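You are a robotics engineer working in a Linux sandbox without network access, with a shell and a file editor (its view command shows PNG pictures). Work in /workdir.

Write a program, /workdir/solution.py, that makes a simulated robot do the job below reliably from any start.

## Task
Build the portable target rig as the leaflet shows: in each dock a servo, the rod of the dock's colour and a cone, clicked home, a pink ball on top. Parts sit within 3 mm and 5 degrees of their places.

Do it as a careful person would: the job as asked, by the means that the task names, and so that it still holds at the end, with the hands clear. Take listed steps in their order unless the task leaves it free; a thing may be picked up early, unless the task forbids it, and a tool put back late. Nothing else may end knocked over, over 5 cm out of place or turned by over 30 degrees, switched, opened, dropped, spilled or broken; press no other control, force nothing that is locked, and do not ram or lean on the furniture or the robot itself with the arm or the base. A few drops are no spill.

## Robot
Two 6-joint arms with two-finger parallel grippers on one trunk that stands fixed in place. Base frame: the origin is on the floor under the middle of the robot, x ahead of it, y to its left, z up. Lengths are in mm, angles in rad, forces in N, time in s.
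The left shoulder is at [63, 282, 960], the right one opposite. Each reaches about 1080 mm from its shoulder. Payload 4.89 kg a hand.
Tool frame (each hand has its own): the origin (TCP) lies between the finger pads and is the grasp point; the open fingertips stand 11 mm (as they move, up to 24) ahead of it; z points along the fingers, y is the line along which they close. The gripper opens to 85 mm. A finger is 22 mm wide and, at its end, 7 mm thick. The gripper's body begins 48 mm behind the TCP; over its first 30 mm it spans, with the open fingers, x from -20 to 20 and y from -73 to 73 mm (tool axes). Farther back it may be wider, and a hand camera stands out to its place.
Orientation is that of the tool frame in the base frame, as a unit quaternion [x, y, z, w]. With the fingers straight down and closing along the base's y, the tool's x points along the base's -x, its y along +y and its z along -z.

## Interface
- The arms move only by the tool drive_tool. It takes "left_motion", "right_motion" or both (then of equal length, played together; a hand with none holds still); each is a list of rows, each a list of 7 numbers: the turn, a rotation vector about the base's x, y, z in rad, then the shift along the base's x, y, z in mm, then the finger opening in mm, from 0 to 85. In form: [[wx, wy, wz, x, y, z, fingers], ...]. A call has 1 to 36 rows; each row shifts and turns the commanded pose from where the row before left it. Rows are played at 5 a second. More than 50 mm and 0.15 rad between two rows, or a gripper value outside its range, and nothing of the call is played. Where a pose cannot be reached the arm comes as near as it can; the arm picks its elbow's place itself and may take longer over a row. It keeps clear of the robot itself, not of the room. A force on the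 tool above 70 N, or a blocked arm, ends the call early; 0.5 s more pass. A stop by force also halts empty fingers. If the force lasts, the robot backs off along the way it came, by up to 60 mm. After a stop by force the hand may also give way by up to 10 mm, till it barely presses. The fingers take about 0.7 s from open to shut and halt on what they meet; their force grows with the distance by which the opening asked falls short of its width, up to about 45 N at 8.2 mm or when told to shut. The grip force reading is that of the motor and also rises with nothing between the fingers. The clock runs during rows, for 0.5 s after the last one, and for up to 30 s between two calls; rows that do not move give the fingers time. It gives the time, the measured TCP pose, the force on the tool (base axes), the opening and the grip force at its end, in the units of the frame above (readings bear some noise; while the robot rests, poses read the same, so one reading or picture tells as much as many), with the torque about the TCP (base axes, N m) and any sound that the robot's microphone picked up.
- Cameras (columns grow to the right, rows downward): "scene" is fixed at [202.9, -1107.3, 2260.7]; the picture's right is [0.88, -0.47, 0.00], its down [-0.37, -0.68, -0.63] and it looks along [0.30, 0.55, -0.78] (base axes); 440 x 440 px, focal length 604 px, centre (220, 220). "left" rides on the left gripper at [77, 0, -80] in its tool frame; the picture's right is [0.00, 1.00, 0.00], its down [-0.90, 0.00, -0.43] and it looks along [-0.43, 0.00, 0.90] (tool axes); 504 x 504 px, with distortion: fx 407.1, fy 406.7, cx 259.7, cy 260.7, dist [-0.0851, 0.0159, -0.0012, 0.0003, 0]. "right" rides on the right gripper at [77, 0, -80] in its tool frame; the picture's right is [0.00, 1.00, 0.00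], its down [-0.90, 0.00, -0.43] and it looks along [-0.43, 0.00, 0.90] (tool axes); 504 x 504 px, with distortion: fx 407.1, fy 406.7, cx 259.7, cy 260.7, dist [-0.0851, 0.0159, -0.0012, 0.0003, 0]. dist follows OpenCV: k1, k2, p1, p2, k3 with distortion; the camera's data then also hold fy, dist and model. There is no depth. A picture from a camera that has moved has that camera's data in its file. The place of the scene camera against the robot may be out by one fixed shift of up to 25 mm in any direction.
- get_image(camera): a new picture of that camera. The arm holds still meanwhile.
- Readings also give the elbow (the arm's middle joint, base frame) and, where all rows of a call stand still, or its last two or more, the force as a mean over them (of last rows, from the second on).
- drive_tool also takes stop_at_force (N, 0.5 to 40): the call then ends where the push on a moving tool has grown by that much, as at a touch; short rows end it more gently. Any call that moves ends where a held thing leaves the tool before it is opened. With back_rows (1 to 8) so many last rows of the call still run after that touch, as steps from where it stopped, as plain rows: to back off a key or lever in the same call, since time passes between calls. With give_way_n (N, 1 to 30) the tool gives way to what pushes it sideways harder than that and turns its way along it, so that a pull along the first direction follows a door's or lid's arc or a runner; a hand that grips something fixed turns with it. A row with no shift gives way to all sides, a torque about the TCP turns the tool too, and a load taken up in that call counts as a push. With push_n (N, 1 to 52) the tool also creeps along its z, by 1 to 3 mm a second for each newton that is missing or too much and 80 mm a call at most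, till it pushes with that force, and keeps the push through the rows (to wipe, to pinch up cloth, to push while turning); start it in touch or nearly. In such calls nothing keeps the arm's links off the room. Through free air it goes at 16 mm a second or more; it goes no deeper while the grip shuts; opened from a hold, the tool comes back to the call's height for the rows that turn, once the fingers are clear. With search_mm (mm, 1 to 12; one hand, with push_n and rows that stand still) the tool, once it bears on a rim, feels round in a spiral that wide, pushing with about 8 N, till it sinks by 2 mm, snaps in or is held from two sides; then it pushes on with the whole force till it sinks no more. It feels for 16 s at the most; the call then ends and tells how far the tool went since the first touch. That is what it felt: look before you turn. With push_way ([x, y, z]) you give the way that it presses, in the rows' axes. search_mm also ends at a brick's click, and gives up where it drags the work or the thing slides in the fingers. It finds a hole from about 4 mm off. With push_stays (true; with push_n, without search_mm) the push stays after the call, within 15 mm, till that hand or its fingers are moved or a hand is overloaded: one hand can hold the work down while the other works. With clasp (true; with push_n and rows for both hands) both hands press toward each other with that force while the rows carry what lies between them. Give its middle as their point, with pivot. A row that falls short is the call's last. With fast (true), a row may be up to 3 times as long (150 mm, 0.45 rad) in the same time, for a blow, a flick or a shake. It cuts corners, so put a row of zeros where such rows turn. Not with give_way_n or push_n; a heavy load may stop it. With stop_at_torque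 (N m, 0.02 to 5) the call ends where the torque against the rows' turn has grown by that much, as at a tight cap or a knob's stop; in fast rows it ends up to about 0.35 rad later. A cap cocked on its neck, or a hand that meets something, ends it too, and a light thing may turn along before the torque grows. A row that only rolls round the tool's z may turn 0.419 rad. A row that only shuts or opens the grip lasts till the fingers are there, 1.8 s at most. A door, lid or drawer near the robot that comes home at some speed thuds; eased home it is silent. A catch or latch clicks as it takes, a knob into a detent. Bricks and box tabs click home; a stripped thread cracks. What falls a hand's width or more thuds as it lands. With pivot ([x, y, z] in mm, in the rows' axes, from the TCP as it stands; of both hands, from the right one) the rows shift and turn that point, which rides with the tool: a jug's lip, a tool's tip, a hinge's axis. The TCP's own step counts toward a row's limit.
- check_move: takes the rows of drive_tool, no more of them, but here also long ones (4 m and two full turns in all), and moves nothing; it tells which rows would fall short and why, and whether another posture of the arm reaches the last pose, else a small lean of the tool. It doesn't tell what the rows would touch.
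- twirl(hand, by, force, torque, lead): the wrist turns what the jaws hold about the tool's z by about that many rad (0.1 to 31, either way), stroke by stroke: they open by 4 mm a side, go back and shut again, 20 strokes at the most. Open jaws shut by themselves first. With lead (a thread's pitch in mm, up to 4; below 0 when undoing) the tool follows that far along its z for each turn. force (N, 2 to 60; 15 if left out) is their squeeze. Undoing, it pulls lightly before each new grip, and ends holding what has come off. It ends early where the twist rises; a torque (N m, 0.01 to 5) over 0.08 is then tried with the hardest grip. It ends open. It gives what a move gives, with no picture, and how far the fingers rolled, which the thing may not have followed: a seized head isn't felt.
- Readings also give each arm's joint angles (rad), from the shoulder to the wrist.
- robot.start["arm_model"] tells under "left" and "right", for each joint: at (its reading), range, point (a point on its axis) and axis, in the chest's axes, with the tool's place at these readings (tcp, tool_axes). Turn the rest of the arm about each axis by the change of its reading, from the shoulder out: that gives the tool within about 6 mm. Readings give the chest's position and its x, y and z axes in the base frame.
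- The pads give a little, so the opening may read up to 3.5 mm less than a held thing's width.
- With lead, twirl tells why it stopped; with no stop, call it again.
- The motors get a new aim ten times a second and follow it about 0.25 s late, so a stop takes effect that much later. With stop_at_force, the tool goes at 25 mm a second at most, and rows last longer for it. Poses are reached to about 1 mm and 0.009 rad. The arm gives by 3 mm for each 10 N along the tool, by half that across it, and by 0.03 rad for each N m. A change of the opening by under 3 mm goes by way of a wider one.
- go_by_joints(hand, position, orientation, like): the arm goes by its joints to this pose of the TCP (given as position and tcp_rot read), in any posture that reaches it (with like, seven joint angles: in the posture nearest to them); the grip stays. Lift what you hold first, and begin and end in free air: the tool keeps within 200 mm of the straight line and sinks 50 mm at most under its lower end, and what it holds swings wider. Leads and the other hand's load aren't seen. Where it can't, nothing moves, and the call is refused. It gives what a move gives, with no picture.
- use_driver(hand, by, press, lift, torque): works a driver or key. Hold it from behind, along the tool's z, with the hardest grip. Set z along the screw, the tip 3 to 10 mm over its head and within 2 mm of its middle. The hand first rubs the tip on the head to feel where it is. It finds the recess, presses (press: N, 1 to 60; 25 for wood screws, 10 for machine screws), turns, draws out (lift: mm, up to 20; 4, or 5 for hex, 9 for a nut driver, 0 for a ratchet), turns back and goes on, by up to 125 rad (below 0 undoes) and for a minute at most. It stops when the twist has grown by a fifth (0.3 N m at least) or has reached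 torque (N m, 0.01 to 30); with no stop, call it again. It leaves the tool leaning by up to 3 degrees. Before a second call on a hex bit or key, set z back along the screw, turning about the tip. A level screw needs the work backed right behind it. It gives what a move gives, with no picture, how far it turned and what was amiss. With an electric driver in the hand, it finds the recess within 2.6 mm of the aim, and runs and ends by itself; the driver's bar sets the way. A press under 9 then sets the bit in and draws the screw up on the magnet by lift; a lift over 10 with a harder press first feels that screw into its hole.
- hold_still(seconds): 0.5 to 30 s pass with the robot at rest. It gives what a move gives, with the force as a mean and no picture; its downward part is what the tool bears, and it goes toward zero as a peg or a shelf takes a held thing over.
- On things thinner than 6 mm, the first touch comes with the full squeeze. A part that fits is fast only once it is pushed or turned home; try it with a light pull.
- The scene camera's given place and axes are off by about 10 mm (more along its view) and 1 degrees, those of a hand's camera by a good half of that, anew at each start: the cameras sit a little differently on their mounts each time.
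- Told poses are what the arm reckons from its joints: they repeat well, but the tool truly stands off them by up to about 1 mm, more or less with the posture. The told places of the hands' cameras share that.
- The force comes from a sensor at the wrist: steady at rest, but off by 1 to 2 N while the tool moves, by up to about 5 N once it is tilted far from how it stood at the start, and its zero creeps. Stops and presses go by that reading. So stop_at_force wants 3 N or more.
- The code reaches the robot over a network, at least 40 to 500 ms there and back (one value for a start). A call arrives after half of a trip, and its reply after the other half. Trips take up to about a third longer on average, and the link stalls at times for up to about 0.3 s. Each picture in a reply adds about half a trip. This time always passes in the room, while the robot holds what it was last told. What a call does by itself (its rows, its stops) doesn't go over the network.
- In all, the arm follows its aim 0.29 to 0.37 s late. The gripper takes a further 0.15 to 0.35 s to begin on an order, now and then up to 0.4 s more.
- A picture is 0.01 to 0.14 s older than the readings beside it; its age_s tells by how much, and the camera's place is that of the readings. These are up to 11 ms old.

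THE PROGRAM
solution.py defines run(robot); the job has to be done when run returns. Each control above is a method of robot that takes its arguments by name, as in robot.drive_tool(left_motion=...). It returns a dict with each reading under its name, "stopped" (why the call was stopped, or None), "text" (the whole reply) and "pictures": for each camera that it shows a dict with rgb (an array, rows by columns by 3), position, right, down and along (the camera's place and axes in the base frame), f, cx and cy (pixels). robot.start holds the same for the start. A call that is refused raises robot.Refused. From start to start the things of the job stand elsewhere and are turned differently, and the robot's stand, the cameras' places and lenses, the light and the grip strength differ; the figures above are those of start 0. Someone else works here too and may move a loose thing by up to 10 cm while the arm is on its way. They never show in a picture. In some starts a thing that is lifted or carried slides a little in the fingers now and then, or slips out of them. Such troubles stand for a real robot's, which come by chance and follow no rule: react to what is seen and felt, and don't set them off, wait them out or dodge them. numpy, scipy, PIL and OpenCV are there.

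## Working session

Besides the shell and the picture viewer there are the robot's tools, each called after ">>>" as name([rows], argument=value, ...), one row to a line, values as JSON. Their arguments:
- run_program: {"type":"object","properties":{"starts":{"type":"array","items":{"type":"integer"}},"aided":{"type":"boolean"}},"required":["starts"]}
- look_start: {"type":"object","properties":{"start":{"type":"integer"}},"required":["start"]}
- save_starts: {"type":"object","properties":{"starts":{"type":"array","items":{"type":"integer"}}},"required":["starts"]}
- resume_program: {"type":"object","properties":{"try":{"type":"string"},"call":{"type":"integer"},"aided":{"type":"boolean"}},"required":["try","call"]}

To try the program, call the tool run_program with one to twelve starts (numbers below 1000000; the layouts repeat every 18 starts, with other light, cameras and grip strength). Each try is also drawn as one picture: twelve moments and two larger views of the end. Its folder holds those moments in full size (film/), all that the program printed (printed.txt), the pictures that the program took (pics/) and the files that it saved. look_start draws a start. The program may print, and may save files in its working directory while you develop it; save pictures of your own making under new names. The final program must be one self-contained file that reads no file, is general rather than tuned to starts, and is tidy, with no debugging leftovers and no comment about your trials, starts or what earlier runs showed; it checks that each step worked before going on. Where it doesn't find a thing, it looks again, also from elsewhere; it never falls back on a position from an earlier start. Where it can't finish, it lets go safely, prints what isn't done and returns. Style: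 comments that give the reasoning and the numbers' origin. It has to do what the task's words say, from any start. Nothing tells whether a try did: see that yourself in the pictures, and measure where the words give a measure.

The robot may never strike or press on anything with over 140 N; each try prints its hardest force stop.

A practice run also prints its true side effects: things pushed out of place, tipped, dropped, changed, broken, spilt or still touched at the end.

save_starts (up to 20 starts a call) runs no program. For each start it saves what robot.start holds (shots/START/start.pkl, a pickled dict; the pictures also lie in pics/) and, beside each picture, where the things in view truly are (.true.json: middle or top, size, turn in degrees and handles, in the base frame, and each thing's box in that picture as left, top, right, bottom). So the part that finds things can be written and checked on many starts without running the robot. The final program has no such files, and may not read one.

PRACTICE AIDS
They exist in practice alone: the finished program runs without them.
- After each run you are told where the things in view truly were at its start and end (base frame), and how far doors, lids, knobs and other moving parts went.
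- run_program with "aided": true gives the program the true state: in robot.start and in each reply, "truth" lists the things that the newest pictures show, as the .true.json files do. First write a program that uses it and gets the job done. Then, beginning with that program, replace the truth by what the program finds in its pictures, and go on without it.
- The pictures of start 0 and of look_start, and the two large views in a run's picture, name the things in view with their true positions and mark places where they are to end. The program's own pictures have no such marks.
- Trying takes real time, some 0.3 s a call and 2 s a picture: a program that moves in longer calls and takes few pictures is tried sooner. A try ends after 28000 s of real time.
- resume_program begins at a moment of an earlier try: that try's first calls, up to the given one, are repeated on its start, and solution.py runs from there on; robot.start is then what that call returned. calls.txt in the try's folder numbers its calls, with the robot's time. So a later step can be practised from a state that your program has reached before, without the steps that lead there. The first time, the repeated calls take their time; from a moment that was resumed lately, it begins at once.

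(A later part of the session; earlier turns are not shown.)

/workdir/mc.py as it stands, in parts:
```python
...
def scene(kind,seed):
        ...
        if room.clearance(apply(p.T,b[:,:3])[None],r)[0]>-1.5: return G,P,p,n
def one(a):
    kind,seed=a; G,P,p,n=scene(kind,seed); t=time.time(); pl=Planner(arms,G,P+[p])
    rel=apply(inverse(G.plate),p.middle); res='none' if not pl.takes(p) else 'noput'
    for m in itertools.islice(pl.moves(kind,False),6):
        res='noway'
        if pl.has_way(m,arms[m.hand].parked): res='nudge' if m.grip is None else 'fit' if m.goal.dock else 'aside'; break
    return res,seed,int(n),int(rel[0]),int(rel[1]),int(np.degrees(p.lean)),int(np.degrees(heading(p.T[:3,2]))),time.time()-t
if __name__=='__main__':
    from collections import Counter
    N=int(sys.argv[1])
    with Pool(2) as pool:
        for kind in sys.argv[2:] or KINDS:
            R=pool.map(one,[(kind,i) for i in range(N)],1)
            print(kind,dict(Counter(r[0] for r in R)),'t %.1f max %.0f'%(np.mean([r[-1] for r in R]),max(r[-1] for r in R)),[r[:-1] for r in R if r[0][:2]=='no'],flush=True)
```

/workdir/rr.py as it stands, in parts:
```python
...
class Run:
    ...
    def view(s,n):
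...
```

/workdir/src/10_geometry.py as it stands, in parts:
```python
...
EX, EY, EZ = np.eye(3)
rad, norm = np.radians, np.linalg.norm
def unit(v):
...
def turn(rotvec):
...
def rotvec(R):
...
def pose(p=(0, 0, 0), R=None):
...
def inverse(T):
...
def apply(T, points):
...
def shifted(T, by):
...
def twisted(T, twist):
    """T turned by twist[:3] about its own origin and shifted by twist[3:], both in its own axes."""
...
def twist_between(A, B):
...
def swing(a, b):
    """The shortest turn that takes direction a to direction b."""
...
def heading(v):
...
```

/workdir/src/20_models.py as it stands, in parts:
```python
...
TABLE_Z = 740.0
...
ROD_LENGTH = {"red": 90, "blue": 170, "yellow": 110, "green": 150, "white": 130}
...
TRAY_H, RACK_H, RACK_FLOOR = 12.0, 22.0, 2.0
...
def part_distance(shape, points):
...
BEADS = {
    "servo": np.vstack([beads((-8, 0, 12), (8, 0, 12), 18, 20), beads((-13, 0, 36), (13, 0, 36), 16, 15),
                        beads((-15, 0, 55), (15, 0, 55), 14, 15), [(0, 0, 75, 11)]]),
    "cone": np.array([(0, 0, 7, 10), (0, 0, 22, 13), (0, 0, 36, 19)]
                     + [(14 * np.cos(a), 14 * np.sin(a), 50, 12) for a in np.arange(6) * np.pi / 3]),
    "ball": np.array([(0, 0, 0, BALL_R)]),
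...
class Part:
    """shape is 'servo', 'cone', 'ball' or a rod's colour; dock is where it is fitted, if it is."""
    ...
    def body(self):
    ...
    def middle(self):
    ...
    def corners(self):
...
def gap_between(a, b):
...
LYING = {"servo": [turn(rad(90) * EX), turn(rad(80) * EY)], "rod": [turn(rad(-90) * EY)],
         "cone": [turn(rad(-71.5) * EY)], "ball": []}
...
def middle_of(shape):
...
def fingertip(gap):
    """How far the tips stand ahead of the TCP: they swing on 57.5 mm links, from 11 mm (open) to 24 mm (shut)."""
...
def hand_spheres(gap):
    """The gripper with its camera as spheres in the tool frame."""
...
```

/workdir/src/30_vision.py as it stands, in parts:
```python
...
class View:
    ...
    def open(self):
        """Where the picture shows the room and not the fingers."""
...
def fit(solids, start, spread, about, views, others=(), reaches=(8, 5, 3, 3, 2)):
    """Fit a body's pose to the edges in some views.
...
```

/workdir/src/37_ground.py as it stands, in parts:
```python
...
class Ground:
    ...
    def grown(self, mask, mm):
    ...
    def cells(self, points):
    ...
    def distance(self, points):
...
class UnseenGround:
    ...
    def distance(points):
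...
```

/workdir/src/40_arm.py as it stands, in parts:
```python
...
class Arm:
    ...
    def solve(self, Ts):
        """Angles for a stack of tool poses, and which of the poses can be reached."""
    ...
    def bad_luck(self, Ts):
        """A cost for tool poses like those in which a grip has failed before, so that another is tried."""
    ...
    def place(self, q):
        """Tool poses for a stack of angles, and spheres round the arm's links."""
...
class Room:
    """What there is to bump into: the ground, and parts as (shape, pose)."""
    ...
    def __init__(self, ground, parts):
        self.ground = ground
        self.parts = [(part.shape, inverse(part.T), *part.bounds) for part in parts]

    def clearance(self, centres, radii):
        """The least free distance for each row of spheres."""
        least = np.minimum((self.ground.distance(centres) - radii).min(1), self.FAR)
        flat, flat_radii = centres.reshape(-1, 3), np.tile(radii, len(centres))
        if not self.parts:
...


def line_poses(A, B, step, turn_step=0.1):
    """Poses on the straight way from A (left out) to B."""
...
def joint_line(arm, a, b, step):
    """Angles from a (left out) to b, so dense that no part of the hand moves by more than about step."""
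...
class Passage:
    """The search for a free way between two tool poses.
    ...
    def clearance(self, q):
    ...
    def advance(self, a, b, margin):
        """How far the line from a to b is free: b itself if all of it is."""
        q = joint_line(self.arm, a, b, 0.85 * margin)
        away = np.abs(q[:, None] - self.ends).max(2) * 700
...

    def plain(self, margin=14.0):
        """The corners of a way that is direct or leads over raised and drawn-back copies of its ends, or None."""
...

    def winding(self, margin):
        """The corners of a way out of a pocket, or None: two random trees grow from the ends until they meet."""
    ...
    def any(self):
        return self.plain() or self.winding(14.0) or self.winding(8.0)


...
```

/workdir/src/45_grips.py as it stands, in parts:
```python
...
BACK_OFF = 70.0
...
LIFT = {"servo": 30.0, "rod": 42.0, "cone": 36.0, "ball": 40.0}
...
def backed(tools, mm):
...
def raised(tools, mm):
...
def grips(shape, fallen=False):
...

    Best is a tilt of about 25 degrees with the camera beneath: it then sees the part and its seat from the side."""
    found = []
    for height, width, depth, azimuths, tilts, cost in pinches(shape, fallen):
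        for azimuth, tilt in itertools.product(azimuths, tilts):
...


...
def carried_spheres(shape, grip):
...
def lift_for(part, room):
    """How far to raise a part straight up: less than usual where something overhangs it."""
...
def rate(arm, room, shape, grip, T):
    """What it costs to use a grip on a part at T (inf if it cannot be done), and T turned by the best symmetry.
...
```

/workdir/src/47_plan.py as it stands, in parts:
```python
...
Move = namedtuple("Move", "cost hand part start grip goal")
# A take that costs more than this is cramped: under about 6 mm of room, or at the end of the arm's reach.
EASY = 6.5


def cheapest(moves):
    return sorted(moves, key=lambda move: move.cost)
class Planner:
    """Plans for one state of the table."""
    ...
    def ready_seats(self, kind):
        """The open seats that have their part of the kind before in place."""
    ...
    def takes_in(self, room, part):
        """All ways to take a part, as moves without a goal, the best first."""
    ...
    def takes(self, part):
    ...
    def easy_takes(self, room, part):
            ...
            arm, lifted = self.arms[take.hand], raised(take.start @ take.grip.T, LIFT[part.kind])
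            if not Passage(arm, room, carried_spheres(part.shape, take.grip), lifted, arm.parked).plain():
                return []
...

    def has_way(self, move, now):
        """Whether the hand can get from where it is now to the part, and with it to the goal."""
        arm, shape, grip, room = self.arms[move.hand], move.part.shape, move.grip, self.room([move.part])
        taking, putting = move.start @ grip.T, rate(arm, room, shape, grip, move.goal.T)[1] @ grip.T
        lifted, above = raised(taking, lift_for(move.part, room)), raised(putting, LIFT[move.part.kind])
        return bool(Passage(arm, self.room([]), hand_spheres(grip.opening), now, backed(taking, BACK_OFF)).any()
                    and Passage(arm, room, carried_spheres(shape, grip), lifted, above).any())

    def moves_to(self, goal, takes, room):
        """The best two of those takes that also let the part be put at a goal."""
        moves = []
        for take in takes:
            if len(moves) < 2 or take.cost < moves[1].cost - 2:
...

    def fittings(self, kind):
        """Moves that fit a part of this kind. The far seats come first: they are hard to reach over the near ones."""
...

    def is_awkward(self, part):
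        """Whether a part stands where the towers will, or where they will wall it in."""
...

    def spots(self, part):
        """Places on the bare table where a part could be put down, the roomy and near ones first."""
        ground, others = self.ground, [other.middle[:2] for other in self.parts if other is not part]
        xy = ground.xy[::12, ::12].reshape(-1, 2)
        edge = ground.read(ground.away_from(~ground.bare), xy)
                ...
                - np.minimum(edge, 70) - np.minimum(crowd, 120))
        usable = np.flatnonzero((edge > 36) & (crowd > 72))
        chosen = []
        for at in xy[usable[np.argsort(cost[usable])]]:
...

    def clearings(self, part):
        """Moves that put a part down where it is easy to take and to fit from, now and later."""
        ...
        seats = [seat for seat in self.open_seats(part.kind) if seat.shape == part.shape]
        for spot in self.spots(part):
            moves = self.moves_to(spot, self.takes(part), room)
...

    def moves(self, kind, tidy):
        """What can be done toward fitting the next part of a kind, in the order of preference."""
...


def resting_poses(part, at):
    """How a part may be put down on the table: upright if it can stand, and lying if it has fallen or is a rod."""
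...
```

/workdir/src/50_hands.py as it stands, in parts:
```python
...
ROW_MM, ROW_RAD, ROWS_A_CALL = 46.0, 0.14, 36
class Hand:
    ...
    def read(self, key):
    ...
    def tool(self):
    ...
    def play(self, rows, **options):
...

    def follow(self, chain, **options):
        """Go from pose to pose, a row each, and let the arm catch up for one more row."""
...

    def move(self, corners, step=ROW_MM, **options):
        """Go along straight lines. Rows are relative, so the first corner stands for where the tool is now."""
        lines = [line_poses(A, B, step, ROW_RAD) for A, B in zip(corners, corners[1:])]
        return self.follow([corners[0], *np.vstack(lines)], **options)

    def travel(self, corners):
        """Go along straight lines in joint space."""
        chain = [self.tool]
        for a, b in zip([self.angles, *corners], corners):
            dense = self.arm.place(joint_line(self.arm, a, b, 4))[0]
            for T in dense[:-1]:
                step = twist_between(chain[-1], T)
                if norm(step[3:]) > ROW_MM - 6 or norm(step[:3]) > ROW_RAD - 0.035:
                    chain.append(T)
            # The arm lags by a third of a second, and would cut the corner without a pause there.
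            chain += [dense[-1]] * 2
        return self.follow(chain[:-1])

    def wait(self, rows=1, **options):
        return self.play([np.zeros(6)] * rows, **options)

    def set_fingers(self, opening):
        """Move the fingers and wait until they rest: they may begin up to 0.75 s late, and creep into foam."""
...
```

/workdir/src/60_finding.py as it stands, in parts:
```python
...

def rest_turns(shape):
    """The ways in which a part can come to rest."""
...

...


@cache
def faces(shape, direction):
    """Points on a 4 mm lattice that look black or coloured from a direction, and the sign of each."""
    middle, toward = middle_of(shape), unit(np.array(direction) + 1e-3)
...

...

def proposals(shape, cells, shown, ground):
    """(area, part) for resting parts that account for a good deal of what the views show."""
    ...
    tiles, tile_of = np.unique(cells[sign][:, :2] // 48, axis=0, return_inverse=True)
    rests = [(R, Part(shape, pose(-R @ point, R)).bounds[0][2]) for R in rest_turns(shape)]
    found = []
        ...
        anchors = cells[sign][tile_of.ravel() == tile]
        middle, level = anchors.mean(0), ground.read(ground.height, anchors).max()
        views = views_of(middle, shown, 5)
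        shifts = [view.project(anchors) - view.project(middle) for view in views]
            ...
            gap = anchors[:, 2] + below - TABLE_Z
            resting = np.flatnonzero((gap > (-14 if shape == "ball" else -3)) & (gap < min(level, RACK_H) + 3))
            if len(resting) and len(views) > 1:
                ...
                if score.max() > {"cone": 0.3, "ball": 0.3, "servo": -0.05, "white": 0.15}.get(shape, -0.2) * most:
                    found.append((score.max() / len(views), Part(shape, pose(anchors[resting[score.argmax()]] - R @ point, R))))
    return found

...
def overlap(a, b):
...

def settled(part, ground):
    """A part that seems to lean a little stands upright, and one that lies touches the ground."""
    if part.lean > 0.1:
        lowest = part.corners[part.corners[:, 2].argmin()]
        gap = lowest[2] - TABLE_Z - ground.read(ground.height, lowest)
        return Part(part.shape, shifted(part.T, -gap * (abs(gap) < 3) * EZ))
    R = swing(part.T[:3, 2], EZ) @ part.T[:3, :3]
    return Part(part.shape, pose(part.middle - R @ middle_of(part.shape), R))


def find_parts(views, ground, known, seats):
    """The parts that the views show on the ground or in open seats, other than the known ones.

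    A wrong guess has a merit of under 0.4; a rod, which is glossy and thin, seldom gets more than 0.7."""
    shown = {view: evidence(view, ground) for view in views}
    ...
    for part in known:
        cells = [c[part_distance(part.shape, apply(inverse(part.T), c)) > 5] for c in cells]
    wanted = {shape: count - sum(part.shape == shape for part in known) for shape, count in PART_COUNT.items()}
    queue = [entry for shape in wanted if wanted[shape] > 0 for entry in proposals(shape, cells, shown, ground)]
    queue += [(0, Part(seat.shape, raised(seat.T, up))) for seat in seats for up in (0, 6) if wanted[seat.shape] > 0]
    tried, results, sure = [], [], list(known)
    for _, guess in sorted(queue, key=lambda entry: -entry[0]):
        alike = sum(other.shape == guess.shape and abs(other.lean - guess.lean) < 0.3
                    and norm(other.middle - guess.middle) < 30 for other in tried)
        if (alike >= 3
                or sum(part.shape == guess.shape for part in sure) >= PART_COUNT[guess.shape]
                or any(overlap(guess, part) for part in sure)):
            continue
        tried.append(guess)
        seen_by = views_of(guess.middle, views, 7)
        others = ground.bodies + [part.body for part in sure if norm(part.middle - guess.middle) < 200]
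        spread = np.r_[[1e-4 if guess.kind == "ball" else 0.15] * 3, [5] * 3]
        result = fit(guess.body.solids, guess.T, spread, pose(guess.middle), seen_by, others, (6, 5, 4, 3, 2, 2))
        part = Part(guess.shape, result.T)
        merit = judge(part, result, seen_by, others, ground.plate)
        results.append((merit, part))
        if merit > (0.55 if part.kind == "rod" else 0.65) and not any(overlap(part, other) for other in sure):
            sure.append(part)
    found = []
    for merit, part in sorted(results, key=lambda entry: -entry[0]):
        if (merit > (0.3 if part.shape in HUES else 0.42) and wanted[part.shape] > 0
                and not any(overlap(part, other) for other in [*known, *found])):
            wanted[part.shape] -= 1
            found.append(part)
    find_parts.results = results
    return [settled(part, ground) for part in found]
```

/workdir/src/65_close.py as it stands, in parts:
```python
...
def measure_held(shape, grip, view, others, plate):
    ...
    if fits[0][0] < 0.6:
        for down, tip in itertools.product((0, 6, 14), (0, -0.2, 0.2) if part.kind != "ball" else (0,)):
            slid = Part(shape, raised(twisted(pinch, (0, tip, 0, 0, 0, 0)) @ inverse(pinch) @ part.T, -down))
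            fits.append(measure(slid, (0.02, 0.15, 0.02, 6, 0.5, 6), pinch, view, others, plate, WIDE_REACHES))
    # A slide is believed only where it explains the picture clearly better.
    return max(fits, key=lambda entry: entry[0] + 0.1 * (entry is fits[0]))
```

View /tmp/a.png

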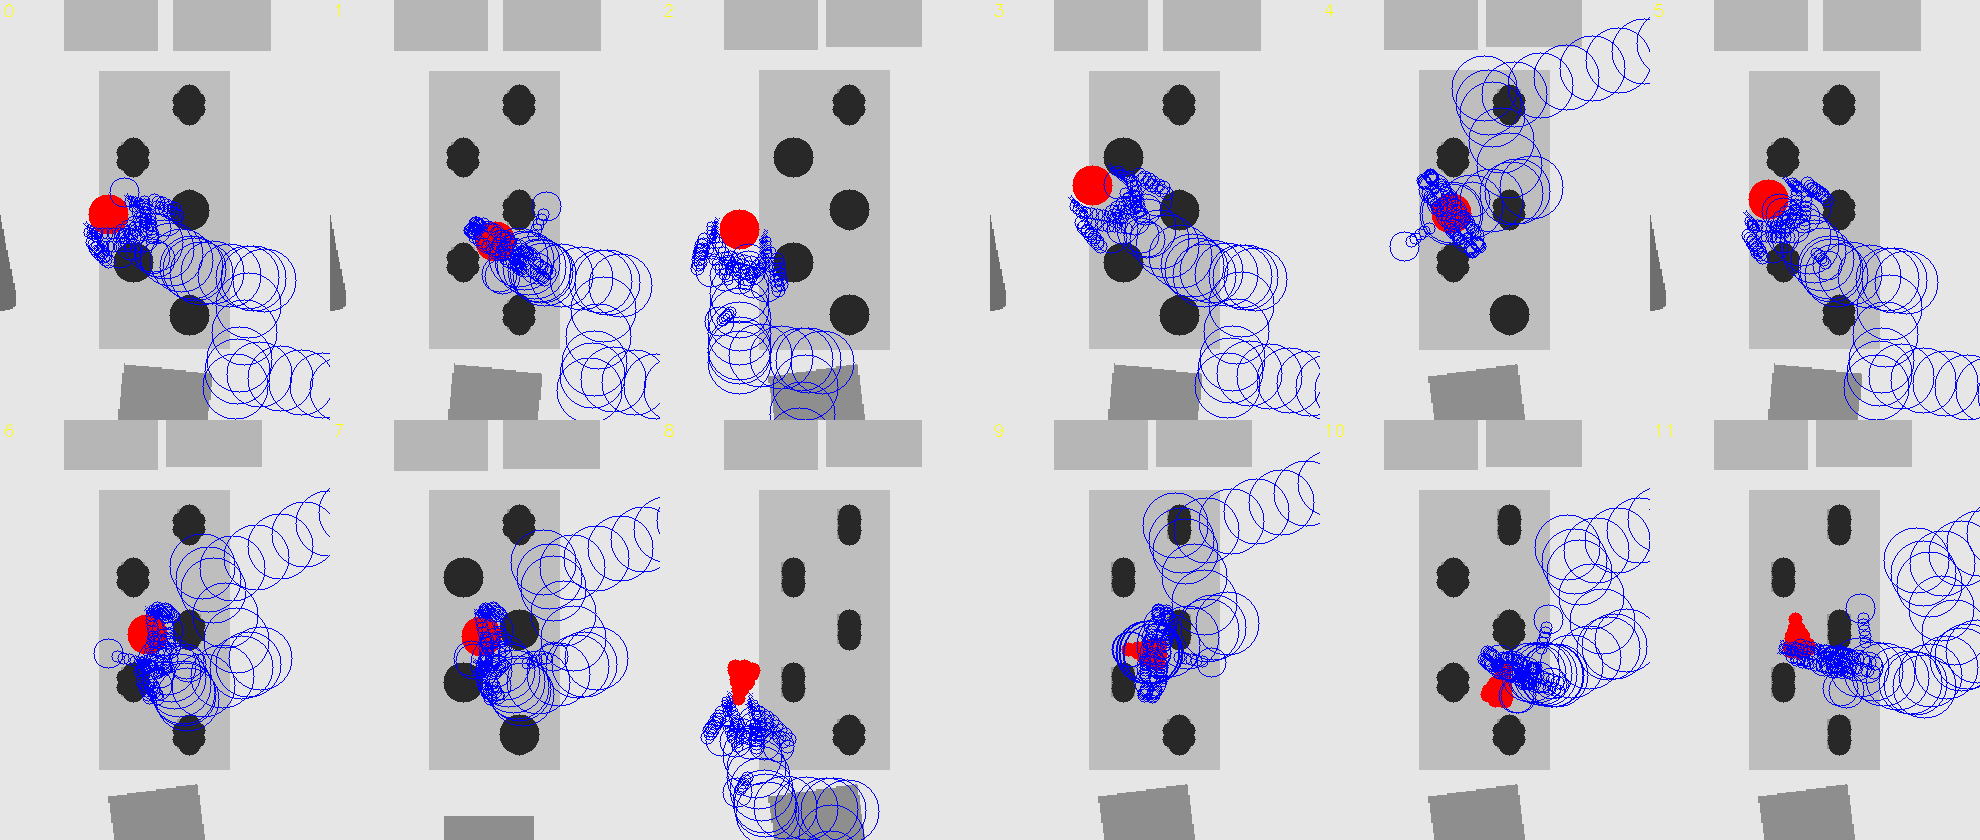

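```bash
cd /workdir && cat src/30_vision.py | sed -n 1,269p
```

```text
# ---------------------------------------------------------------------------
# Pictures, and fitting shapes to the edges in them
# ---------------------------------------------------------------------------
class Camera:
    """What is learned about a hand camera: how it really sits, its lens's scale and its colour for the table."""

    def __init__(self):
        self.mount, self.zoom, self.grey = np.eye(4), 1.0, np.full(3, 128.0)


def chroma(colour):
    """Colour without brightness, so that shade does not change it."""
    level = np.log(np.asarray(colour) + 0.04)
    return level - level.mean(-1, keepdims=True)


HUES = ["table", "wood", "pink", "red", "blue", "yellow", "green"]
SIGNS = ["black", "white"] + HUES[2:]


class View:
    """One picture of a hand camera."""

    def __init__(self, picture, camera, gap):
        self.camera, self.gap = camera, gap
        self.rgb = np.asarray(picture["rgb"], np.uint8)
        # Lens blur mixes light, not picture values: edges lie true only with the gamma of 2.2 undone.
        self.light = cv2.GaussianBlur((self.rgb / np.float32(255)) ** 2.2, (0, 0), 0.7)
        self.size = self.rgb.shape[1::-1]
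        self.told_focal = np.array([picture["f"], picture["fy"]], float)
        self.centre = np.array([picture["cx"], picture["cy"]], float)
        self.dist = np.array(picture["dist"], float)
        axes = np.array([picture[k] for k in ("right", "down", "along")], float).T
        self.told = pose(picture["position"], Rotation.from_matrix(axes).as_matrix())
        self.nudge, self.known_signs = np.eye(4), None

    @property
    def T(self):
        return self.told @ self.nudge @ self.camera.mount

    @property
    def focal(self):
        return self.told_focal * self.camera.zoom

    @property
    def tool(self):
        return self.told @ self.nudge @ inverse(CAMERA_IN_TOOL)

    @property
    def colour(self):
        """The picture in multiples of the table's colour."""
        return cv2.GaussianBlur(self.rgb.astype(np.float32), (0, 0), 0.8) / self.camera.grey.astype(np.float32)

    @cached_property
    def hue(self):
        """For each pixel the index of the nearest of HUES; dark pixels have none and count as grey."""
        known = chroma([LOOKS[name] for name in HUES]).astype(np.float32)
        nearest = ((known ** 2).sum(1) - 2 * chroma(self.colour) @ known.T).argmin(2)
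        return np.where(self.colour.max(2) > 0.3, nearest, 0).astype(np.uint8)

    def mask(self, name):
        return (self.hue == HUES.index(name)).astype(np.uint8)

    def blobs(self, name, least):
        """Centres (px) of the patches of a colour that have at least so many pixels."""
        _, _, stats, centres = cv2.connectedComponentsWithStats(self.mask(name))
        return centres[1:][stats[1:, cv2.CC_STAT_AREA] >= least]

    def fingers(self):
        return [Body(solids, self.tool @ T) for solids, T in finger_bodies(self.gap)]

    def covered(self, bodies):
        """A coarse mask of the pixels that show these bodies."""
        uv = np.mgrid[0:self.size[1]:4, 0:self.size[0]:4][::-1].transpose(1, 2, 0) + 1.5
        hit = cast(self.T[:3, 3], self.rays(uv), bodies)[2].reshape(uv.shape[:2]) >= 0
        return cv2.resize(hit.astype(np.float32), self.size)

    @cached_property
    def open(self):
        """Where the picture shows the room and not the fingers."""
        return cv2.erode((self.covered(self.fingers()) < 0.1).astype(np.uint8), np.ones((9, 9)))

    def shows(self, point):
        uv = self.project(point)
        return bool(self.within(uv, 10) and self.open[int(uv[1]), int(uv[0])])

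    def signs(self, plate):
        """How much each pixel looks like each of SIGNS. Black is under 40 % of what would show without it."""
        if self.known_signs is None:
            behind = 1 - 0.4 * self.covered([Body(PLATE[:1], plate)])
            level = self.colour.mean(2)
            black = np.clip((0.64 - level / behind) / 0.22, 0, 1) * (self.hue < 2)
            white = np.clip((level - 0.5) / 0.2, 0, 1) * (self.hue < 2)
            self.known_signs = np.dstack([black, white] + [self.mask(name) for name in HUES[2:]]).astype(np.float16)
        return self.known_signs

    def pixels(self, q):
        """Pixels of points given in the camera's frame; points far outside the lens's field stay outside."""
        xy = q[..., :2] / np.maximum(q[..., 2:], 1e-3)
        x, y = xy[..., 0], xy[..., 1]
        r2 = np.minimum(x * x + y * y, 1.5)
        k1, k2, p1, p2, k3 = self.dist
        radial = 1 + r2 * (k1 + r2 * (k2 + r2 * k3))
        xc, yc = np.clip(x, -1, 1), np.clip(y, -1, 1)
        bent = np.stack([x * radial + 2 * p1 * xc * yc + p2 * (r2 + 2 * xc * xc),
                         y * radial + p1 * (r2 + 2 * yc * yc) + 2 * p2 * xc * yc], -1)
        return bent * self.focal + self.centre

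    def project(self, points):
        return self.pixels(apply(inverse(self.T), points))

    def rays(self, uv):
        """Unit directions in the base frame through pixels."""
        K = np.array([[self.focal[0], 0, self.centre[0]], [0, self.focal[1], self.centre[1]], [0, 0, 1]])
        xy = cv2.undistortPoints(np.asarray(uv, float).reshape(-1, 1, 2), K, self.dist).reshape(-1, 2)
        return unit(np.c_[xy, np.ones(len(xy))]) @ self.T[:3, :3].T

    def on_plane(self, uv, z):
        eye, rays = self.T[:3, 3], self.rays(uv)
        return eye + rays * ((z - eye[2]) / np.minimum(rays[:, 2], -0.05))[:, None]

    def within(self, uv, border=0):
        return ((uv >= border) & (uv <= np.array(self.size) - 1 - border)).all(-1)

    def sample(self, image, uv):
        count = uv.size // 2
        grid = np.resize(uv.astype(np.float32), (count // 1000 + 1, min(count + 1, 1000), 2))
        out = cv2.remap(image, grid, None, cv2.INTER_LINEAR, borderMode=cv2.BORDER_REPLICATE)
        return out.reshape((-1,) + image.shape[2:])[:count].reshape(uv.shape[:-1] + image.shape[2:])


def cast(eye, rays, bodies):
    """For each ray the distance to the first solid, that solid's colour and the index of its body."""
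    depth, owner = np.full(len(rays), np.inf), np.full(len(rays), -1)
    colour = np.tile(LOOKS["table"], (len(rays), 1))
    for index, body in enumerate(bodies):
        own_eye, own_rays = (eye - body.T[:3, 3]) @ body.T[:3, :3], rays @ body.T[:3, :3]
        for solid in body.solids:
            to = solid.middle - own_eye
            near = np.flatnonzero(to @ to - np.maximum(own_rays @ to, 0) ** 2 < solid.radius ** 2)
            if len(near):
                t = solid.hit(own_eye, own_rays[near])
                first = t < depth[near]
                depth[near[first]], owner[near[first]] = t[first], index
                colour[near[first]] = LOOKS[solid.look]
    return depth, colour, owner


Outline = namedtuple("Outline", "points normals weights contrast expected")


def outline(view, body, others, spacing=3.0):
    """Points of a body (own frame) where the picture should show an edge, with the colour step there."""
    to_camera = inverse(view.T) @ body.T
    eye = inverse(to_camera)[:3, 3]
    parts = []
    for solid in body.solids:
        a, b = solid.rim(eye)
        ahead = np.minimum(apply(to_camera, a)[:, 2], apply(to_camera, b)[:, 2]) > 20
        a, b = a[ahead], b[ahead]
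        length = norm(view.pixels(apply(to_camera, b)) - view.pixels(apply(to_camera, a)), axis=1)
        count = np.clip(np.ceil(length / spacing), 1, 60).astype(int)
        edge = np.repeat(np.arange(len(a)), count)
        share = (np.arange(len(edge)) - np.repeat(np.cumsum(count) - count, count) + 0.5) / count[edge]
        points = a[edge] + (b - a)[edge] * share[:, None]
        parts.append((points, unit(b - a)[edge], np.minimum(length / count / spacing, 2)[edge],
                      np.tile(solid.inside, (len(edge), 1)), np.tile(LOOKS[solid.look], (len(edge), 1))))
    points, tangent, weights, inside, colour = (np.concatenate(c) for c in zip(*parts))
    uv = view.pixels(apply(to_camera, points))
    along = unit(view.pixels(apply(to_camera, points + 0.1 * tangent)) - uv)
    normals = along[:, ::-1] * (1, -1)
    inward = view.pixels(apply(to_camera, points + 0.01 * (inside - points))) - uv
    normals *= -np.sign((normals * inward).sum(1))[:, None]
    seen = np.flatnonzero(view.within(uv, 4) & (weights > 0.05))
    if not len(seen):
        return Outline(points[:0], normals[:0], weights[:0], colour[:0], weights[:0])
    # Two rays on each side of an edge tell whether it is hidden and what lies behind it.
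    probes = uv[seen] + np.array([-2.0, -0.4, 0.4, 2.5])[:, None, None] * normals[seen]
    depth, shown, owner = cast(view.T[:3, 3], view.rays(probes), [body] + list(others))
    depth, shown, owner = depth.reshape(4, -1), shown.reshape(4, -1, 3), owner.reshape(4, -1)
    distance = norm(points[seen] - eye, axis=1)
    contrast = colour[seen] - shown[2]
    good = ((owner[:2] == 0).all(0) & (norm(shown[1] - colour[seen], axis=1) < 0.01)
            & ((depth[2:] > distance - 4) | (owner[2:] == 0)).all(0)
            & (norm(contrast, axis=1) > 0.45) & (norm(shown[3] - colour[seen], axis=1) > 0.3))
    seen = seen[good]
    expected = norm(np.log((colour[seen] + 0.1) / (shown[2, good] + 0.1)), axis=1)
    return Outline(points[seen], normals[seen], weights[seen], unit(contrast[good]), expected)


def find_edges(view, uv, normals, contrast, reach):
    """Along each normal: the offset (px) of the best edge with the expected colour step, and its strength."""
    steps = np.arange(-reach - 2, reach + 2.01, 0.5)
    profile = view.sample(view.light, uv[:, None] + steps[:, None] * normals[:, None])
    # Ratios choose the edge, so that black on the dark plate counts as much as the plate on the table.
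    ratio = (np.log(profile ** (1 / 2.2) + 0.05) * contrast[:, None]).sum(2)
    drop = (ratio[:, :-4] - ratio[:, 4:])[:, 2:-2]
    best = (drop * (1 - 0.5 * (steps[4:-4] / reach) ** 2)).argmax(1)
    rows = np.arange(len(uv))
    # Differences place it: their peak lies on the edge, whatever the blur.
    level = (profile * contrast[:, None]).sum(2)
    slope = level[:, :-2] - level[:, 2:]
    window = best[:, None] + np.arange(1, 6)
    peak = window[rows, slope[rows[:, None], window].argmax(1)]
    left, mid, right = (slope[rows, peak + k] for k in (-1, 0, 1))
    fine = np.clip(0.5 * (right - left) / np.maximum(2 * mid - left - right, 1e-6), -1, 1)
    return steps[peak + 1] + 0.5 * fine, drop[rows, best]


def pixel_jacobian(view, T, points, normals):
    """How a twist of a body at T moves its points along the normals in the picture."""
    to_camera = inverse(view.T) @ T
    uv = view.pixels(apply(to_camera, points))
    by_shift = np.stack([((view.pixels(apply(to_camera, points + 0.01 * e)) - uv) * normals).sum(1)
                         for e in np.eye(3)], 1) / 0.01
    return np.c_[np.cross(points, by_shift), by_shift]


def edge_terms(view, body, line, reach):
    """Edge offsets, their weights, their derivatives by a twist of the body, and the share found in place."""
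    uv = view.project(apply(body.T, line.points))
    offset, strength = find_edges(view, uv, line.normals, line.contrast, reach)
    sure = np.clip(strength / (0.05 + 0.06 * line.expected) - 1, 0, 1)
    weights = line.weights * sure / (1 + (offset / (0.15 * reach + 0.1)) ** 2)
    hits = line.weights @ (sure * (np.abs(offset) < 1.3))
    return offset, weights, pixel_jacobian(view, body.T, line.points, line.normals), hits


def carry(T):
    """The matrix that turns a small twist of a frame into the twist of a frame that lies at T in it."""
    R, (x, y, z) = T[:3, :3], T[:3, 3]
    return np.block([[R.T, np.zeros((3, 3))], [-R.T @ np.array([[0, -z, y], [z, 0, -x], [-y, x, 0]]), R.T]])


# A told camera place is off by about 0.4 mm and 1.5 mrad, differently in each posture.
POSE_NOISE = np.r_[[0.0015] * 3, [0.4] * 3]
# Along the view a fit is worse than that: there it rests on apparent size, which a tenth of a millimetre upsets.
VIEW_NOISE = POSE_NOISE + 1.4 * np.eye(6)[5]
# Edge samples 3 px apart share their errors, so each counts as if it were 1 px off.
EDGE_NOISE = 1.0
Fit = namedtuple("Fit", "T quality length sigma")


def fit(solids, start, spread, about, views, others=(), reaches=(8, 5, 3, 3, 2)):
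    """Fit a body's pose to the edges in some views.

    spread tells how far it may be turned and shifted from start, in the frame that has the pose about."""
    C = carry(inverse(start) @ about)
    T, prior = start, (C.T / np.square(spread)) @ C
    H, found, length = prior, 0.0, 0.0
    for round_, reach in enumerate(reaches):
        if round_ % 2 == 0:
            lines = [outline(v, Body(solids, T), list(others) + v.fingers()) for v in views]
        H, g, found, length = prior.copy(), prior @ twist_between(T, start), 0.0, 0.0
        for view, line in zip(views, lines):
            if len(line.points) < 4:
                continue
            offset, weights, J, hits = edge_terms(view, Body(solids, T), line, reach)
            A, b = (J.T * weights) @ J / EDGE_NOISE ** 2, (J.T * weights) @ offset / EDGE_NOISE ** 2
            # However many edges a view has, it cannot place the body better than its own pose is known.
            C = carry(inverse(view.T) @ T) * VIEW_NOISE
            damp = np.linalg.inv(np.eye(6) + A @ C @ C.T)
            H, g = H + damp @ A, g + damp @ b
            found, length = found + hits, length + line.weights.sum()
        T = twisted(T, np.linalg.solve(H, g))
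    # The 10 keep a body that is all but hidden from getting a good mark for a few lucky edges.
    return Fit(T, found / (length + 10), length, np.sqrt(np.abs(np.diag(np.linalg.inv(H)))))
```

```bash
cd /workdir && python3 - <<'EOF'
import re
def rep(p,a,b,n=1):
    s=open(p).read(); assert s.count(a)>=1,(p,a); open(p,'w').write(s.replace(a,b))
def between(p,a,b,new):
    s=open(p).read(); i=s.index(a); j=s.index(b,i) if b else len(s); open(p,'w').write(s[:i]+new+s[j:])
# ---- finder
p='src/60_finding.py'
between(p,'def rest_turns','@cache\ndef faces','''def rest_turns(shape, leaning):
    """The ways in which a part can come to rest on level ground, or else leaning on something."""
    def round_z(R, count, span=2 * np.pi):
        return [turn(span * k / count * EZ) @ R for k in range(count)]

    if shape == "ball":
        return [np.eye(3)]
    if leaning:
        step = rad(7 if shape in ROD_LENGTH else 20)
        return [R for lean in np.arange(step, np.pi, step)
                for spin in round_z(np.eye(3), 4 if shape == "servo" else 1, np.pi)
                for R in round_z(turn(lean * EY) @ spin, int(2 * np.pi * np.sin(lean) / step) + 1)]
    if shape == "cone":
        return [np.eye(3), turn(np.pi * EX)] + round_z(LYING["cone"][0], 16)
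    if shape == "servo":
        return round_z(np.eye(3), 8, np.pi) + round_z(LYING["servo"][0], 16) + round_z(LYING["servo"][1], 16)
    return [np.eye(3)] + round_z(LYING["rod"][0], 60)


''')
rep(p,'def proposals(shape, cells, shown, ground):','def proposals(shape, cells, shown, ground, leaning):')
rep(p,'for R in rest_turns(shape)]','for R in rest_turns(shape, leaning)]')
rep(p,'''        middle, level = anchors.mean(0), ground.read(ground.height, anchors).max()
''','''        middle = anchors.mean(0)
        level = 80 if leaning else min(ground.read(ground.height, anchors).max(), RACK_H)
''')
rep(p,'(gap < min(level, RACK_H) + 3))','(gap < level + 3))')
rep(p,'''anchors[resting[score.argmax()]] - R @ point, R))))
    return found''','''anchors[resting[score.argmax()]] - R @ point, R))))
    return sorted(found, key=lambda entry: -entry[0])[:25 if leaning else None]''')
between(p,'def settled','def find_parts','''def settled(part, ground):
    """A part that seems to lean a little stands upright, and one that lies touches the ground."""
    axis = part.T[:3, 2]
    if part.lean < 0.1:
        R, gap = swing(axis, EZ) @ part.T[:3, :3], 0.0
    else:
        # A round part is turned about its axis so that one of the grips comes from straight above.
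        R = part.T[:3, :3] if part.kind == "servo" else swing(EZ, axis) @ turn(heading(axis) * EZ)
        lowest = part.corners[part.corners[:, 2].argmin()]
        gap = lowest[2] - TABLE_Z - ground.read(ground.height, lowest)
    return Part(part.shape, pose(part.middle - R @ middle_of(part.shape) - gap * (abs(gap) < 3) * EZ, R))


''')
between(p,'    queue = [entry for shape in wanted','    found = []\n    for merit, part in sorted(results','''    tried, results, sure = [], [], list(known)

    def lacking(shape):
        return sum(part.shape == shape for part in sure) < PART_COUNT[shape]

    def guesses():
        for leaning in (False, True):
            queue = [entry for shape in wanted if lacking(shape) for entry in proposals(shape, cells, shown, ground, leaning)]
            yield from (guess for _, guess in sorted(queue, key=lambda entry: -entry[0]))
            yield from (Part(seat.shape, raised(seat.T, up)) for seat in seats for up in (0, 6) if not leaning)

    for guess in guesses():
        alike = sum(other.shape == guess.shape and abs(other.lean - guess.lean) < 0.3
                    and norm(other.middle - guess.middle) < 30 for other in tried)
        if alike >= 3 or not lacking(guess.shape) or any(overlap(guess, part) for part in sure):
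            continue
        tried.append(guess)
        seen_by = views_of(guess.middle, views, 7)
        others = ground.bodies + [part.body for part in sure if norm(part.middle - guess.middle) < 200]
        spread = np.r_[[1e-4 if guess.kind == "ball" else 0.15] * 3, [5] * 3]
        result = fit(guess.body.solids, guess.T, spread, pose(guess.middle), seen_by, others, (6, 5, 4, 3, 2, 2))
        part = Part(guess.shape, result.T)
        merit = judge(part, result, seen_by, others, ground.plate)
        results.append((merit, part))
        if merit > (0.5 if part.kind == "rod" else 0.62) and not any(overlap(part, other) for other in sure):
            sure.append(part)
            cells[:] = cells_beside(part, cells)
''')
rep(p,'''        cells = [c[part_distance(part.shape, apply(inverse(part.T), c)) > 5] for c in cells]
''','''        cells = cells_beside(part, cells)
''')
rep(p,'def rest_turns','''def cells_beside(part, cells):
    return [marked[part_distance(part.shape, apply(inverse(part.T), marked)) > 5] for marked in cells]


def rest_turns''')
# ---- in-hand
p='src/65_close.py'
between(p,'        for down, tip in itertools','    # A slide is believed','''        across = view.tool[:3, 1]
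        down = unit(across * across[2] - EZ)
        for slide, tip in itertools.product(range(0, 60 if part.kind == "rod" else 40, 8),
                                            (0,) if part.kind == "ball" else (0, -0.2, 0.2)):
            slid = Part(shape, twisted(pinch, (0, tip, 0, 0, 0, 0)) @ inverse(pinch) @ shifted(part.T, slide * down))
            fits.append(measure(slid, (0.02, 0.15, 0.02, 6, 0.5, 6), pinch, view, others, plate, WIDE_REACHES))
            if fits[-1][0] > 0.7:
                break
''')
# ---- ways
p='src/40_arm.py'
rep(p,'0.85 * margin)','min(0.85 * margin, 12))')
rep(p,'        return self.plain() or self.winding(14.0) or self.winding(8.0)','''        """A wide margin is best: a part may have slid down in the fingers, or been moved by someone."""
        return self.plain(28.0) or self.plain(14.0) or self.winding(14.0) or self.winding(8.0)''')
rep(p,'def plain(self, margin=14.0)','def plain(self, margin)')
p='src/50_hands.py'
between(p,'    def follow','    def wait','''    def move(self, corners, step=ROW_MM, **options):
        """Go along straight lines, and let the arm catch up for one more row.

        Rows are relative, so the first corner stands for where the tool is now."""
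        chain = [corners[0], *np.vstack([line_poses(A, B, step, ROW_RAD) for A, B in zip(corners, corners[1:])])]
        rows = [np.r_[rotvec(B[:3, :3] @ A[:3, :3].T), B[:3, 3] - A[:3, 3]] for A, B in zip(chain, chain[1:])]
        return self.play(rows + [np.zeros(6)], **options)

    def travel(self, corners, pace):
        """Go along straight lines in joint space; pace is the share of the full speed."""
        chain = [self.tool]
        for a, b in zip([self.angles, *corners], corners):
            dense = self.arm.place(joint_line(self.arm, a, b, 4))[0]
            for T in dense[:-1]:
                step = twist_between(chain[-1], T)
                if norm(step[3:]) > pace * (ROW_MM - 6) or norm(step[:3]) > pace * (ROW_RAD - 0.035):
                    chain.append(T)
            # The arm lags by a third of a second, and would cut the corner without a pause there.
            chain += [dense[-1]] * 2
        return self.move(chain[:-1])

''')
# ---- planner
p='src/47_plan.py'
rep(p,'arm.parked).plain():','arm.parked).plain(14.0):')
rep(p,'''# A take that costs''','''# A push with the shut fingertips, from one tool pose to another.
Nudge = namedtuple("Nudge", "cost hand part start end")
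# A take that costs''')
between(p,'    def has_way','    def moves_to','''    def has_way(self, move, now):
        """Whether the hand can get from where it is now to the part, and with it to the goal."""
        arm, whole, room = self.arms[move.hand], self.room([]), self.room([move.part])
        if isinstance(move, Nudge):
            return bool(Passage(arm, whole, hand_spheres(0), now, backed(move.start, BACK_OFF)).any())
        shape, grip = move.part.shape, move.grip
        taking, putting = move.start @ grip.T, rate(arm, room, shape, grip, move.goal.T)[1] @ grip.T
        lifted, above = raised(taking, lift_for(move.part, room)), raised(putting, LIFT[move.part.kind])
        return bool(Passage(arm, whole, hand_spheres(grip.opening), now, backed(taking, BACK_OFF)).any()
                    and Passage(arm, room, carried_spheres(shape, grip), lifted, above).any())

''')
between(p,'    def fittings','    def is_awkward','''    def wanted(self, kind):
        """The loose parts of a kind for which a seat is ready."""
        return [part for part in self.loose if any(seat.shape == part.shape for seat in self.ready_seats(kind))]

    def fittings(self, kind):
        """Moves that fit a part of this kind. The far seats come first: they are hard to reach over the near ones."""
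        parts = self.wanted(kind)
        side = np.sign(sum(part.middle[1] - self.ground.plate[1, 3] for part in parts))
        for seat in sorted(self.ready_seats(kind), key=lambda seat: side * seat.T[1, 3] - 0.5 * seat.T[0, 3]):
            in_the_way = [part for part in self.loose if gap_between(part, seat) < 0]
            yield from cheapest(move for part in parts if part.shape == seat.shape and in_the_way in ([], [part])
                                for move in self.moves_to(seat, self.takes(part), self.room([part])))[:4]

''')
rep(p,'''    def spots(self, part):
        """Places on the bare table where a part could be put down, the roomy and near ones first."""
        ground, others = self.ground, [other.middle[:2] for other in self.parts if other is not part]
''','''    def spots(self, part, keep_free=()):
        """Places on the bare table where a part could be put down, the roomy and near ones first."""
        ground, others = self.ground, [other.middle[:2] for other in self.parts if other is not part]
''')
rep(p,'''        usable = np.flatnonzero((edge > 36) & (crowd > 72))
''','''        apart = norm(xy[:, None] - np.reshape(keep_free, (-1, 2)), axis=2).min(1, initial=200)
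        usable = np.flatnonzero((edge > 36) & (crowd > 72) & (apart > NEAR))
''')
rep(p,'EASY = 6.5\n','''EASY = 6.5
# A part can be in the hand's way from this far off.
NEAR = 150.0
''')
rep(p,'def clearings(self, part):','def clearings(self, part, keep_free=()):')
rep(p,'for spot in self.spots(part):','for spot in self.spots(part, keep_free) if self.takes(part) else []:')
between(p,'    def moves(self, kind, tidy)','def resting_poses','''    def nudges(self, part):
        """Pushes that bring a part which cannot be gripped to where it can, or at least to where there is more room."""
        room, beads, found = self.room([part]), BEADS[part.shape], []
        others = np.reshape([other.middle[:2] for other in self.parts if other is not part], (-1, 2))
        for yaw in heading(part.T[:3, 2]) + np.arange(12) * np.pi / 6:
            way, lengths = turn(yaw * EZ) @ EX, np.arange(10, 91, 10)
            # A part may graze what it passes, but it has to stay well on the table.
            passing = apply(part.T, beads[:, :3]) + lengths[:, None, None] * way + 3 * EZ
            free = ((room.clearance(passing, 0.8 * beads[:, 3]) > 0)
                    & ~self.ground.read(self.ground.grown(~self.ground.table, 60), part.middle + lengths[:, None] * way))
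            lengths = lengths[np.logical_and.accumulate(free)]
            for hand, arm in self.arms.items():
                starts, ends, cost = strokes(arm, room, part, way, lengths)
                for k in np.flatnonzero(np.isfinite(cost))[:0:-3]:
                    moved = Part(part.shape, shifted(part.T, lengths[k] * way))
                    crowd = norm(others - moved.middle[:2], axis=1).min(initial=130)
                    found.append(Nudge(cost[k] - crowd / 10 + 10 * (not self.takes_in(room, moved)),
                                       hand, part, starts[k], ends[k]))
        return cheapest(found)

    def moves(self, kind, tidy):
        """What can be done toward fitting the next part of a kind, in the order of preference."""
        if tidy:
            for part in self.loose:
                if part.kind in ("cone", "ball") and part.kind != kind and self.is_awkward(part):
                    yield from self.clearings(part)
        yield from self.fittings(kind)
        # No direct way: put a part down to take it anew, clear away what hems it or its seat in, or push it.
        wanted = self.wanted(kind)
        for part in wanted:
            yield from self.clearings(part)
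        for part in wanted:
            places = [thing.middle[:2] for thing in [part] + self.ready_seats(kind) if thing.shape == part.shape]
            gaps = {other: norm(places - other.middle[:2], axis=1).min() for other in self.loose if other is not part}
            near = sorted((other for other in gaps if gaps[other] < NEAR), key=gaps.get)
            freed = Planner(self.arms, self.ground, [other for other in self.parts if other not in near])
            if near and any(itertools.chain(freed.fittings(kind), freed.clearings(part))):
                for other in near:
                    yield from self.clearings(other, places)
        for part in wanted:
            yield from self.nudges(part)


''')
open('src/45_grips.py','a').write('''

def strokes(arm, room, part, way, lengths):
    """For each length the best stroke of the shut fingertips that pushes a part that far: start, end and cost."""
    spheres, turns = hand_spheres(0), Rotation.random(1500, random_state=0).as_matrix()
    turns = turns[turns[:, 2, 2] < -0.35]
    # First the fingers' lowest point is put just under the part's middle; then they are drawn back until clear of it.
    tips = spheres[spheres[:, 2] > -15]
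    at = tips[:, :3] @ turns.transpose(0, 2, 1)
    lowest = (at[..., 2] - tips[:, 3]).min(1)
    origins = part.middle - turns[:, :, 2] * fingertip(0) * (1, 1, 0) - (lowest[:, None] + 3) * EZ
    for _ in range(30):
        touching = (part_distance(part.shape, apply(inverse(part.T), at + origins[:, None])) - tips[:, 3]).min(1) < 3
        origins[touching] -= 4 * way
    tools = np.array([pose(origin, R) for origin, R in zip(origins, turns)])

    def room_at(tools, room):
        q, reachable = arm.solve(tools)
        least = np.full(len(tools), -1.0)
        least[reachable] = room.clearance(*arm.spheres(q[reachable], spheres))
        return least

    least, with_part = np.full(len(tools), room.FAR), Room(room.ground, room.things + [part])
    for mm in (0, BACK_OFF, 15, 32, 50):
        least = np.minimum(least, room_at(backed(tools, mm), with_part))
        tools, least = tools[least > 0.8], least[least > 0.8]
    starts, ends, costs = [], [], np.full(len(lengths), np.inf)
    for k, length in enumerate(lengths):
        pushed = pose((length + 5) * way) @ tools
        least = np.minimum(least, room_at(pushed, room))
        if not (least > 0.8).any():
            break
        cost = np.where(least > 0.8, 6 / np.clip(least, 0.8, 15) + arm.bad_luck(tools), np.inf)
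        starts.append(tools[cost.argmin()])
        ends.append(pushed[cost.argmin()])
        costs[k] = cost.min()
    return starts, ends, costs
''')
rep('src/40_arm.py','''        self.ground = ground
        self.parts = [(part''','''        self.ground, self.things = ground, list(parts)
        self.parts = [(part''')
rep('src/40_arm.py','''        least = np.minimum((self.ground.distance(centres) - radii).min(1), self.FAR)
''','''        least = (self.ground.distance(centres) - radii).min(1, initial=self.FAR)
''')
EOF
python3 - <<'EOF'
s=open('/workdir/mc.py').read()
a=s.index('def one(a)'); b=s.index("if __name__")
s=s[:a]+'''def one(a):
    kind,seed=a; G,P,p,n=scene(kind,seed); t=time.time()
    rel=apply(inverse(G.plate),p.middle); p0=p
    for tries in range(4):
        pl=Planner(arms,G,P+[p]); res='none' if not pl.takes(p) else 'noput'; m=None
        for m in itertools.islice(pl.moves(kind,False),8):
            res='noway'
            if pl.has_way(m,arms[m.hand].parked): res='nonudge' if isinstance(m,Nudge) else 'fit' if m.goal.dock else 'aside'; break
        if res!='nonudge': break
        d=m.end[:3,3]-m.start[:3,3]; T=shifted(p.T,d-5*unit(d)); q=Part(p.shape,T)
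        c=q.corners if kind!='ball' else (q.middle-29*EZ)[None]
        p=Part(p.shape,shifted(T,(TABLE_Z+np.minimum(G.read(G.height,c),10)-c[:,2]).max()*EZ))
    return res+'+%d'%tries*(tries>0),seed,int(n),int(rel[0]),int(rel[1]),int(np.degrees(p0.lean)),int(np.degrees(heading(p0.T[:3,2]))),time.time()-t
'''+s[b:]
open('/workdir/mc.py','w').write(s)
EOF
cd /workdir; time timeout 570 python3 mc.py 60
```

```text
servo {'aside': 12, 'fit': 46, 'fit+1': 1, 'aside+2': 1} t 1.6 max 30 []
rod {'fit': 46, 'aside': 8, 'aside+1': 1, 'none': 2, 'aside+2': 1, 'none+1': 1, 'fit+1': 1} t 1.6 max 13 [('none', 16, 2, 31, -210, 89, 170), ('none+1', 29, 4, 1, 8, 89, -73), ('none', 45, 4, 24, -40, 89, 89)]
cone {'fit': 38, 'aside': 12, 'none+1': 5, 'fit+1': 2, 'nonudge+3': 1, 'none': 1, 'fit+2': 1} t 2.5 max 20 [('none+1', 5, 3, 80, 6, 180, 24), ('nonudge+3', 24, 1, 16, 30, 71, 170), ('none+1', 26, 4, 81, 21, 71, 74), ('none', 29, 4, 1, 8, 71, -73), ('none+1', 48, 0, 24, 6, 71, 98), ('none+1', 50, 3, 86, 21, 71, -149), ('none+1', 52, 4, 19, 8, 71, -177)]
ball {'fit': 50, 'nonudge+3': 4, 'none+2': 1, 'fit+1': 2, 'none+1': 1, 'none': 2} t 1.4 max 7 [('nonudge+3', 5, 3, 80, 6, 0, 0), ('none+2', 11, 0, 0, 44, 0, 0), ('nonudge+3', 29, 4, 88, -34, 0, 0), ('none+1', 36, 1, 47, 4, 0, 0), ('nonudge+3', 47, 0, 65, -15, 0, 0), ('none', 48, 0, 24, 6, 0, 0), ('nonudge+3', 50, 3, 86, 21, 0, 0), ('none', 52, 4, 19, 8, 0, 0)]
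real	3m44.745s
user	7m8.365s
sys	0m0.486s
```

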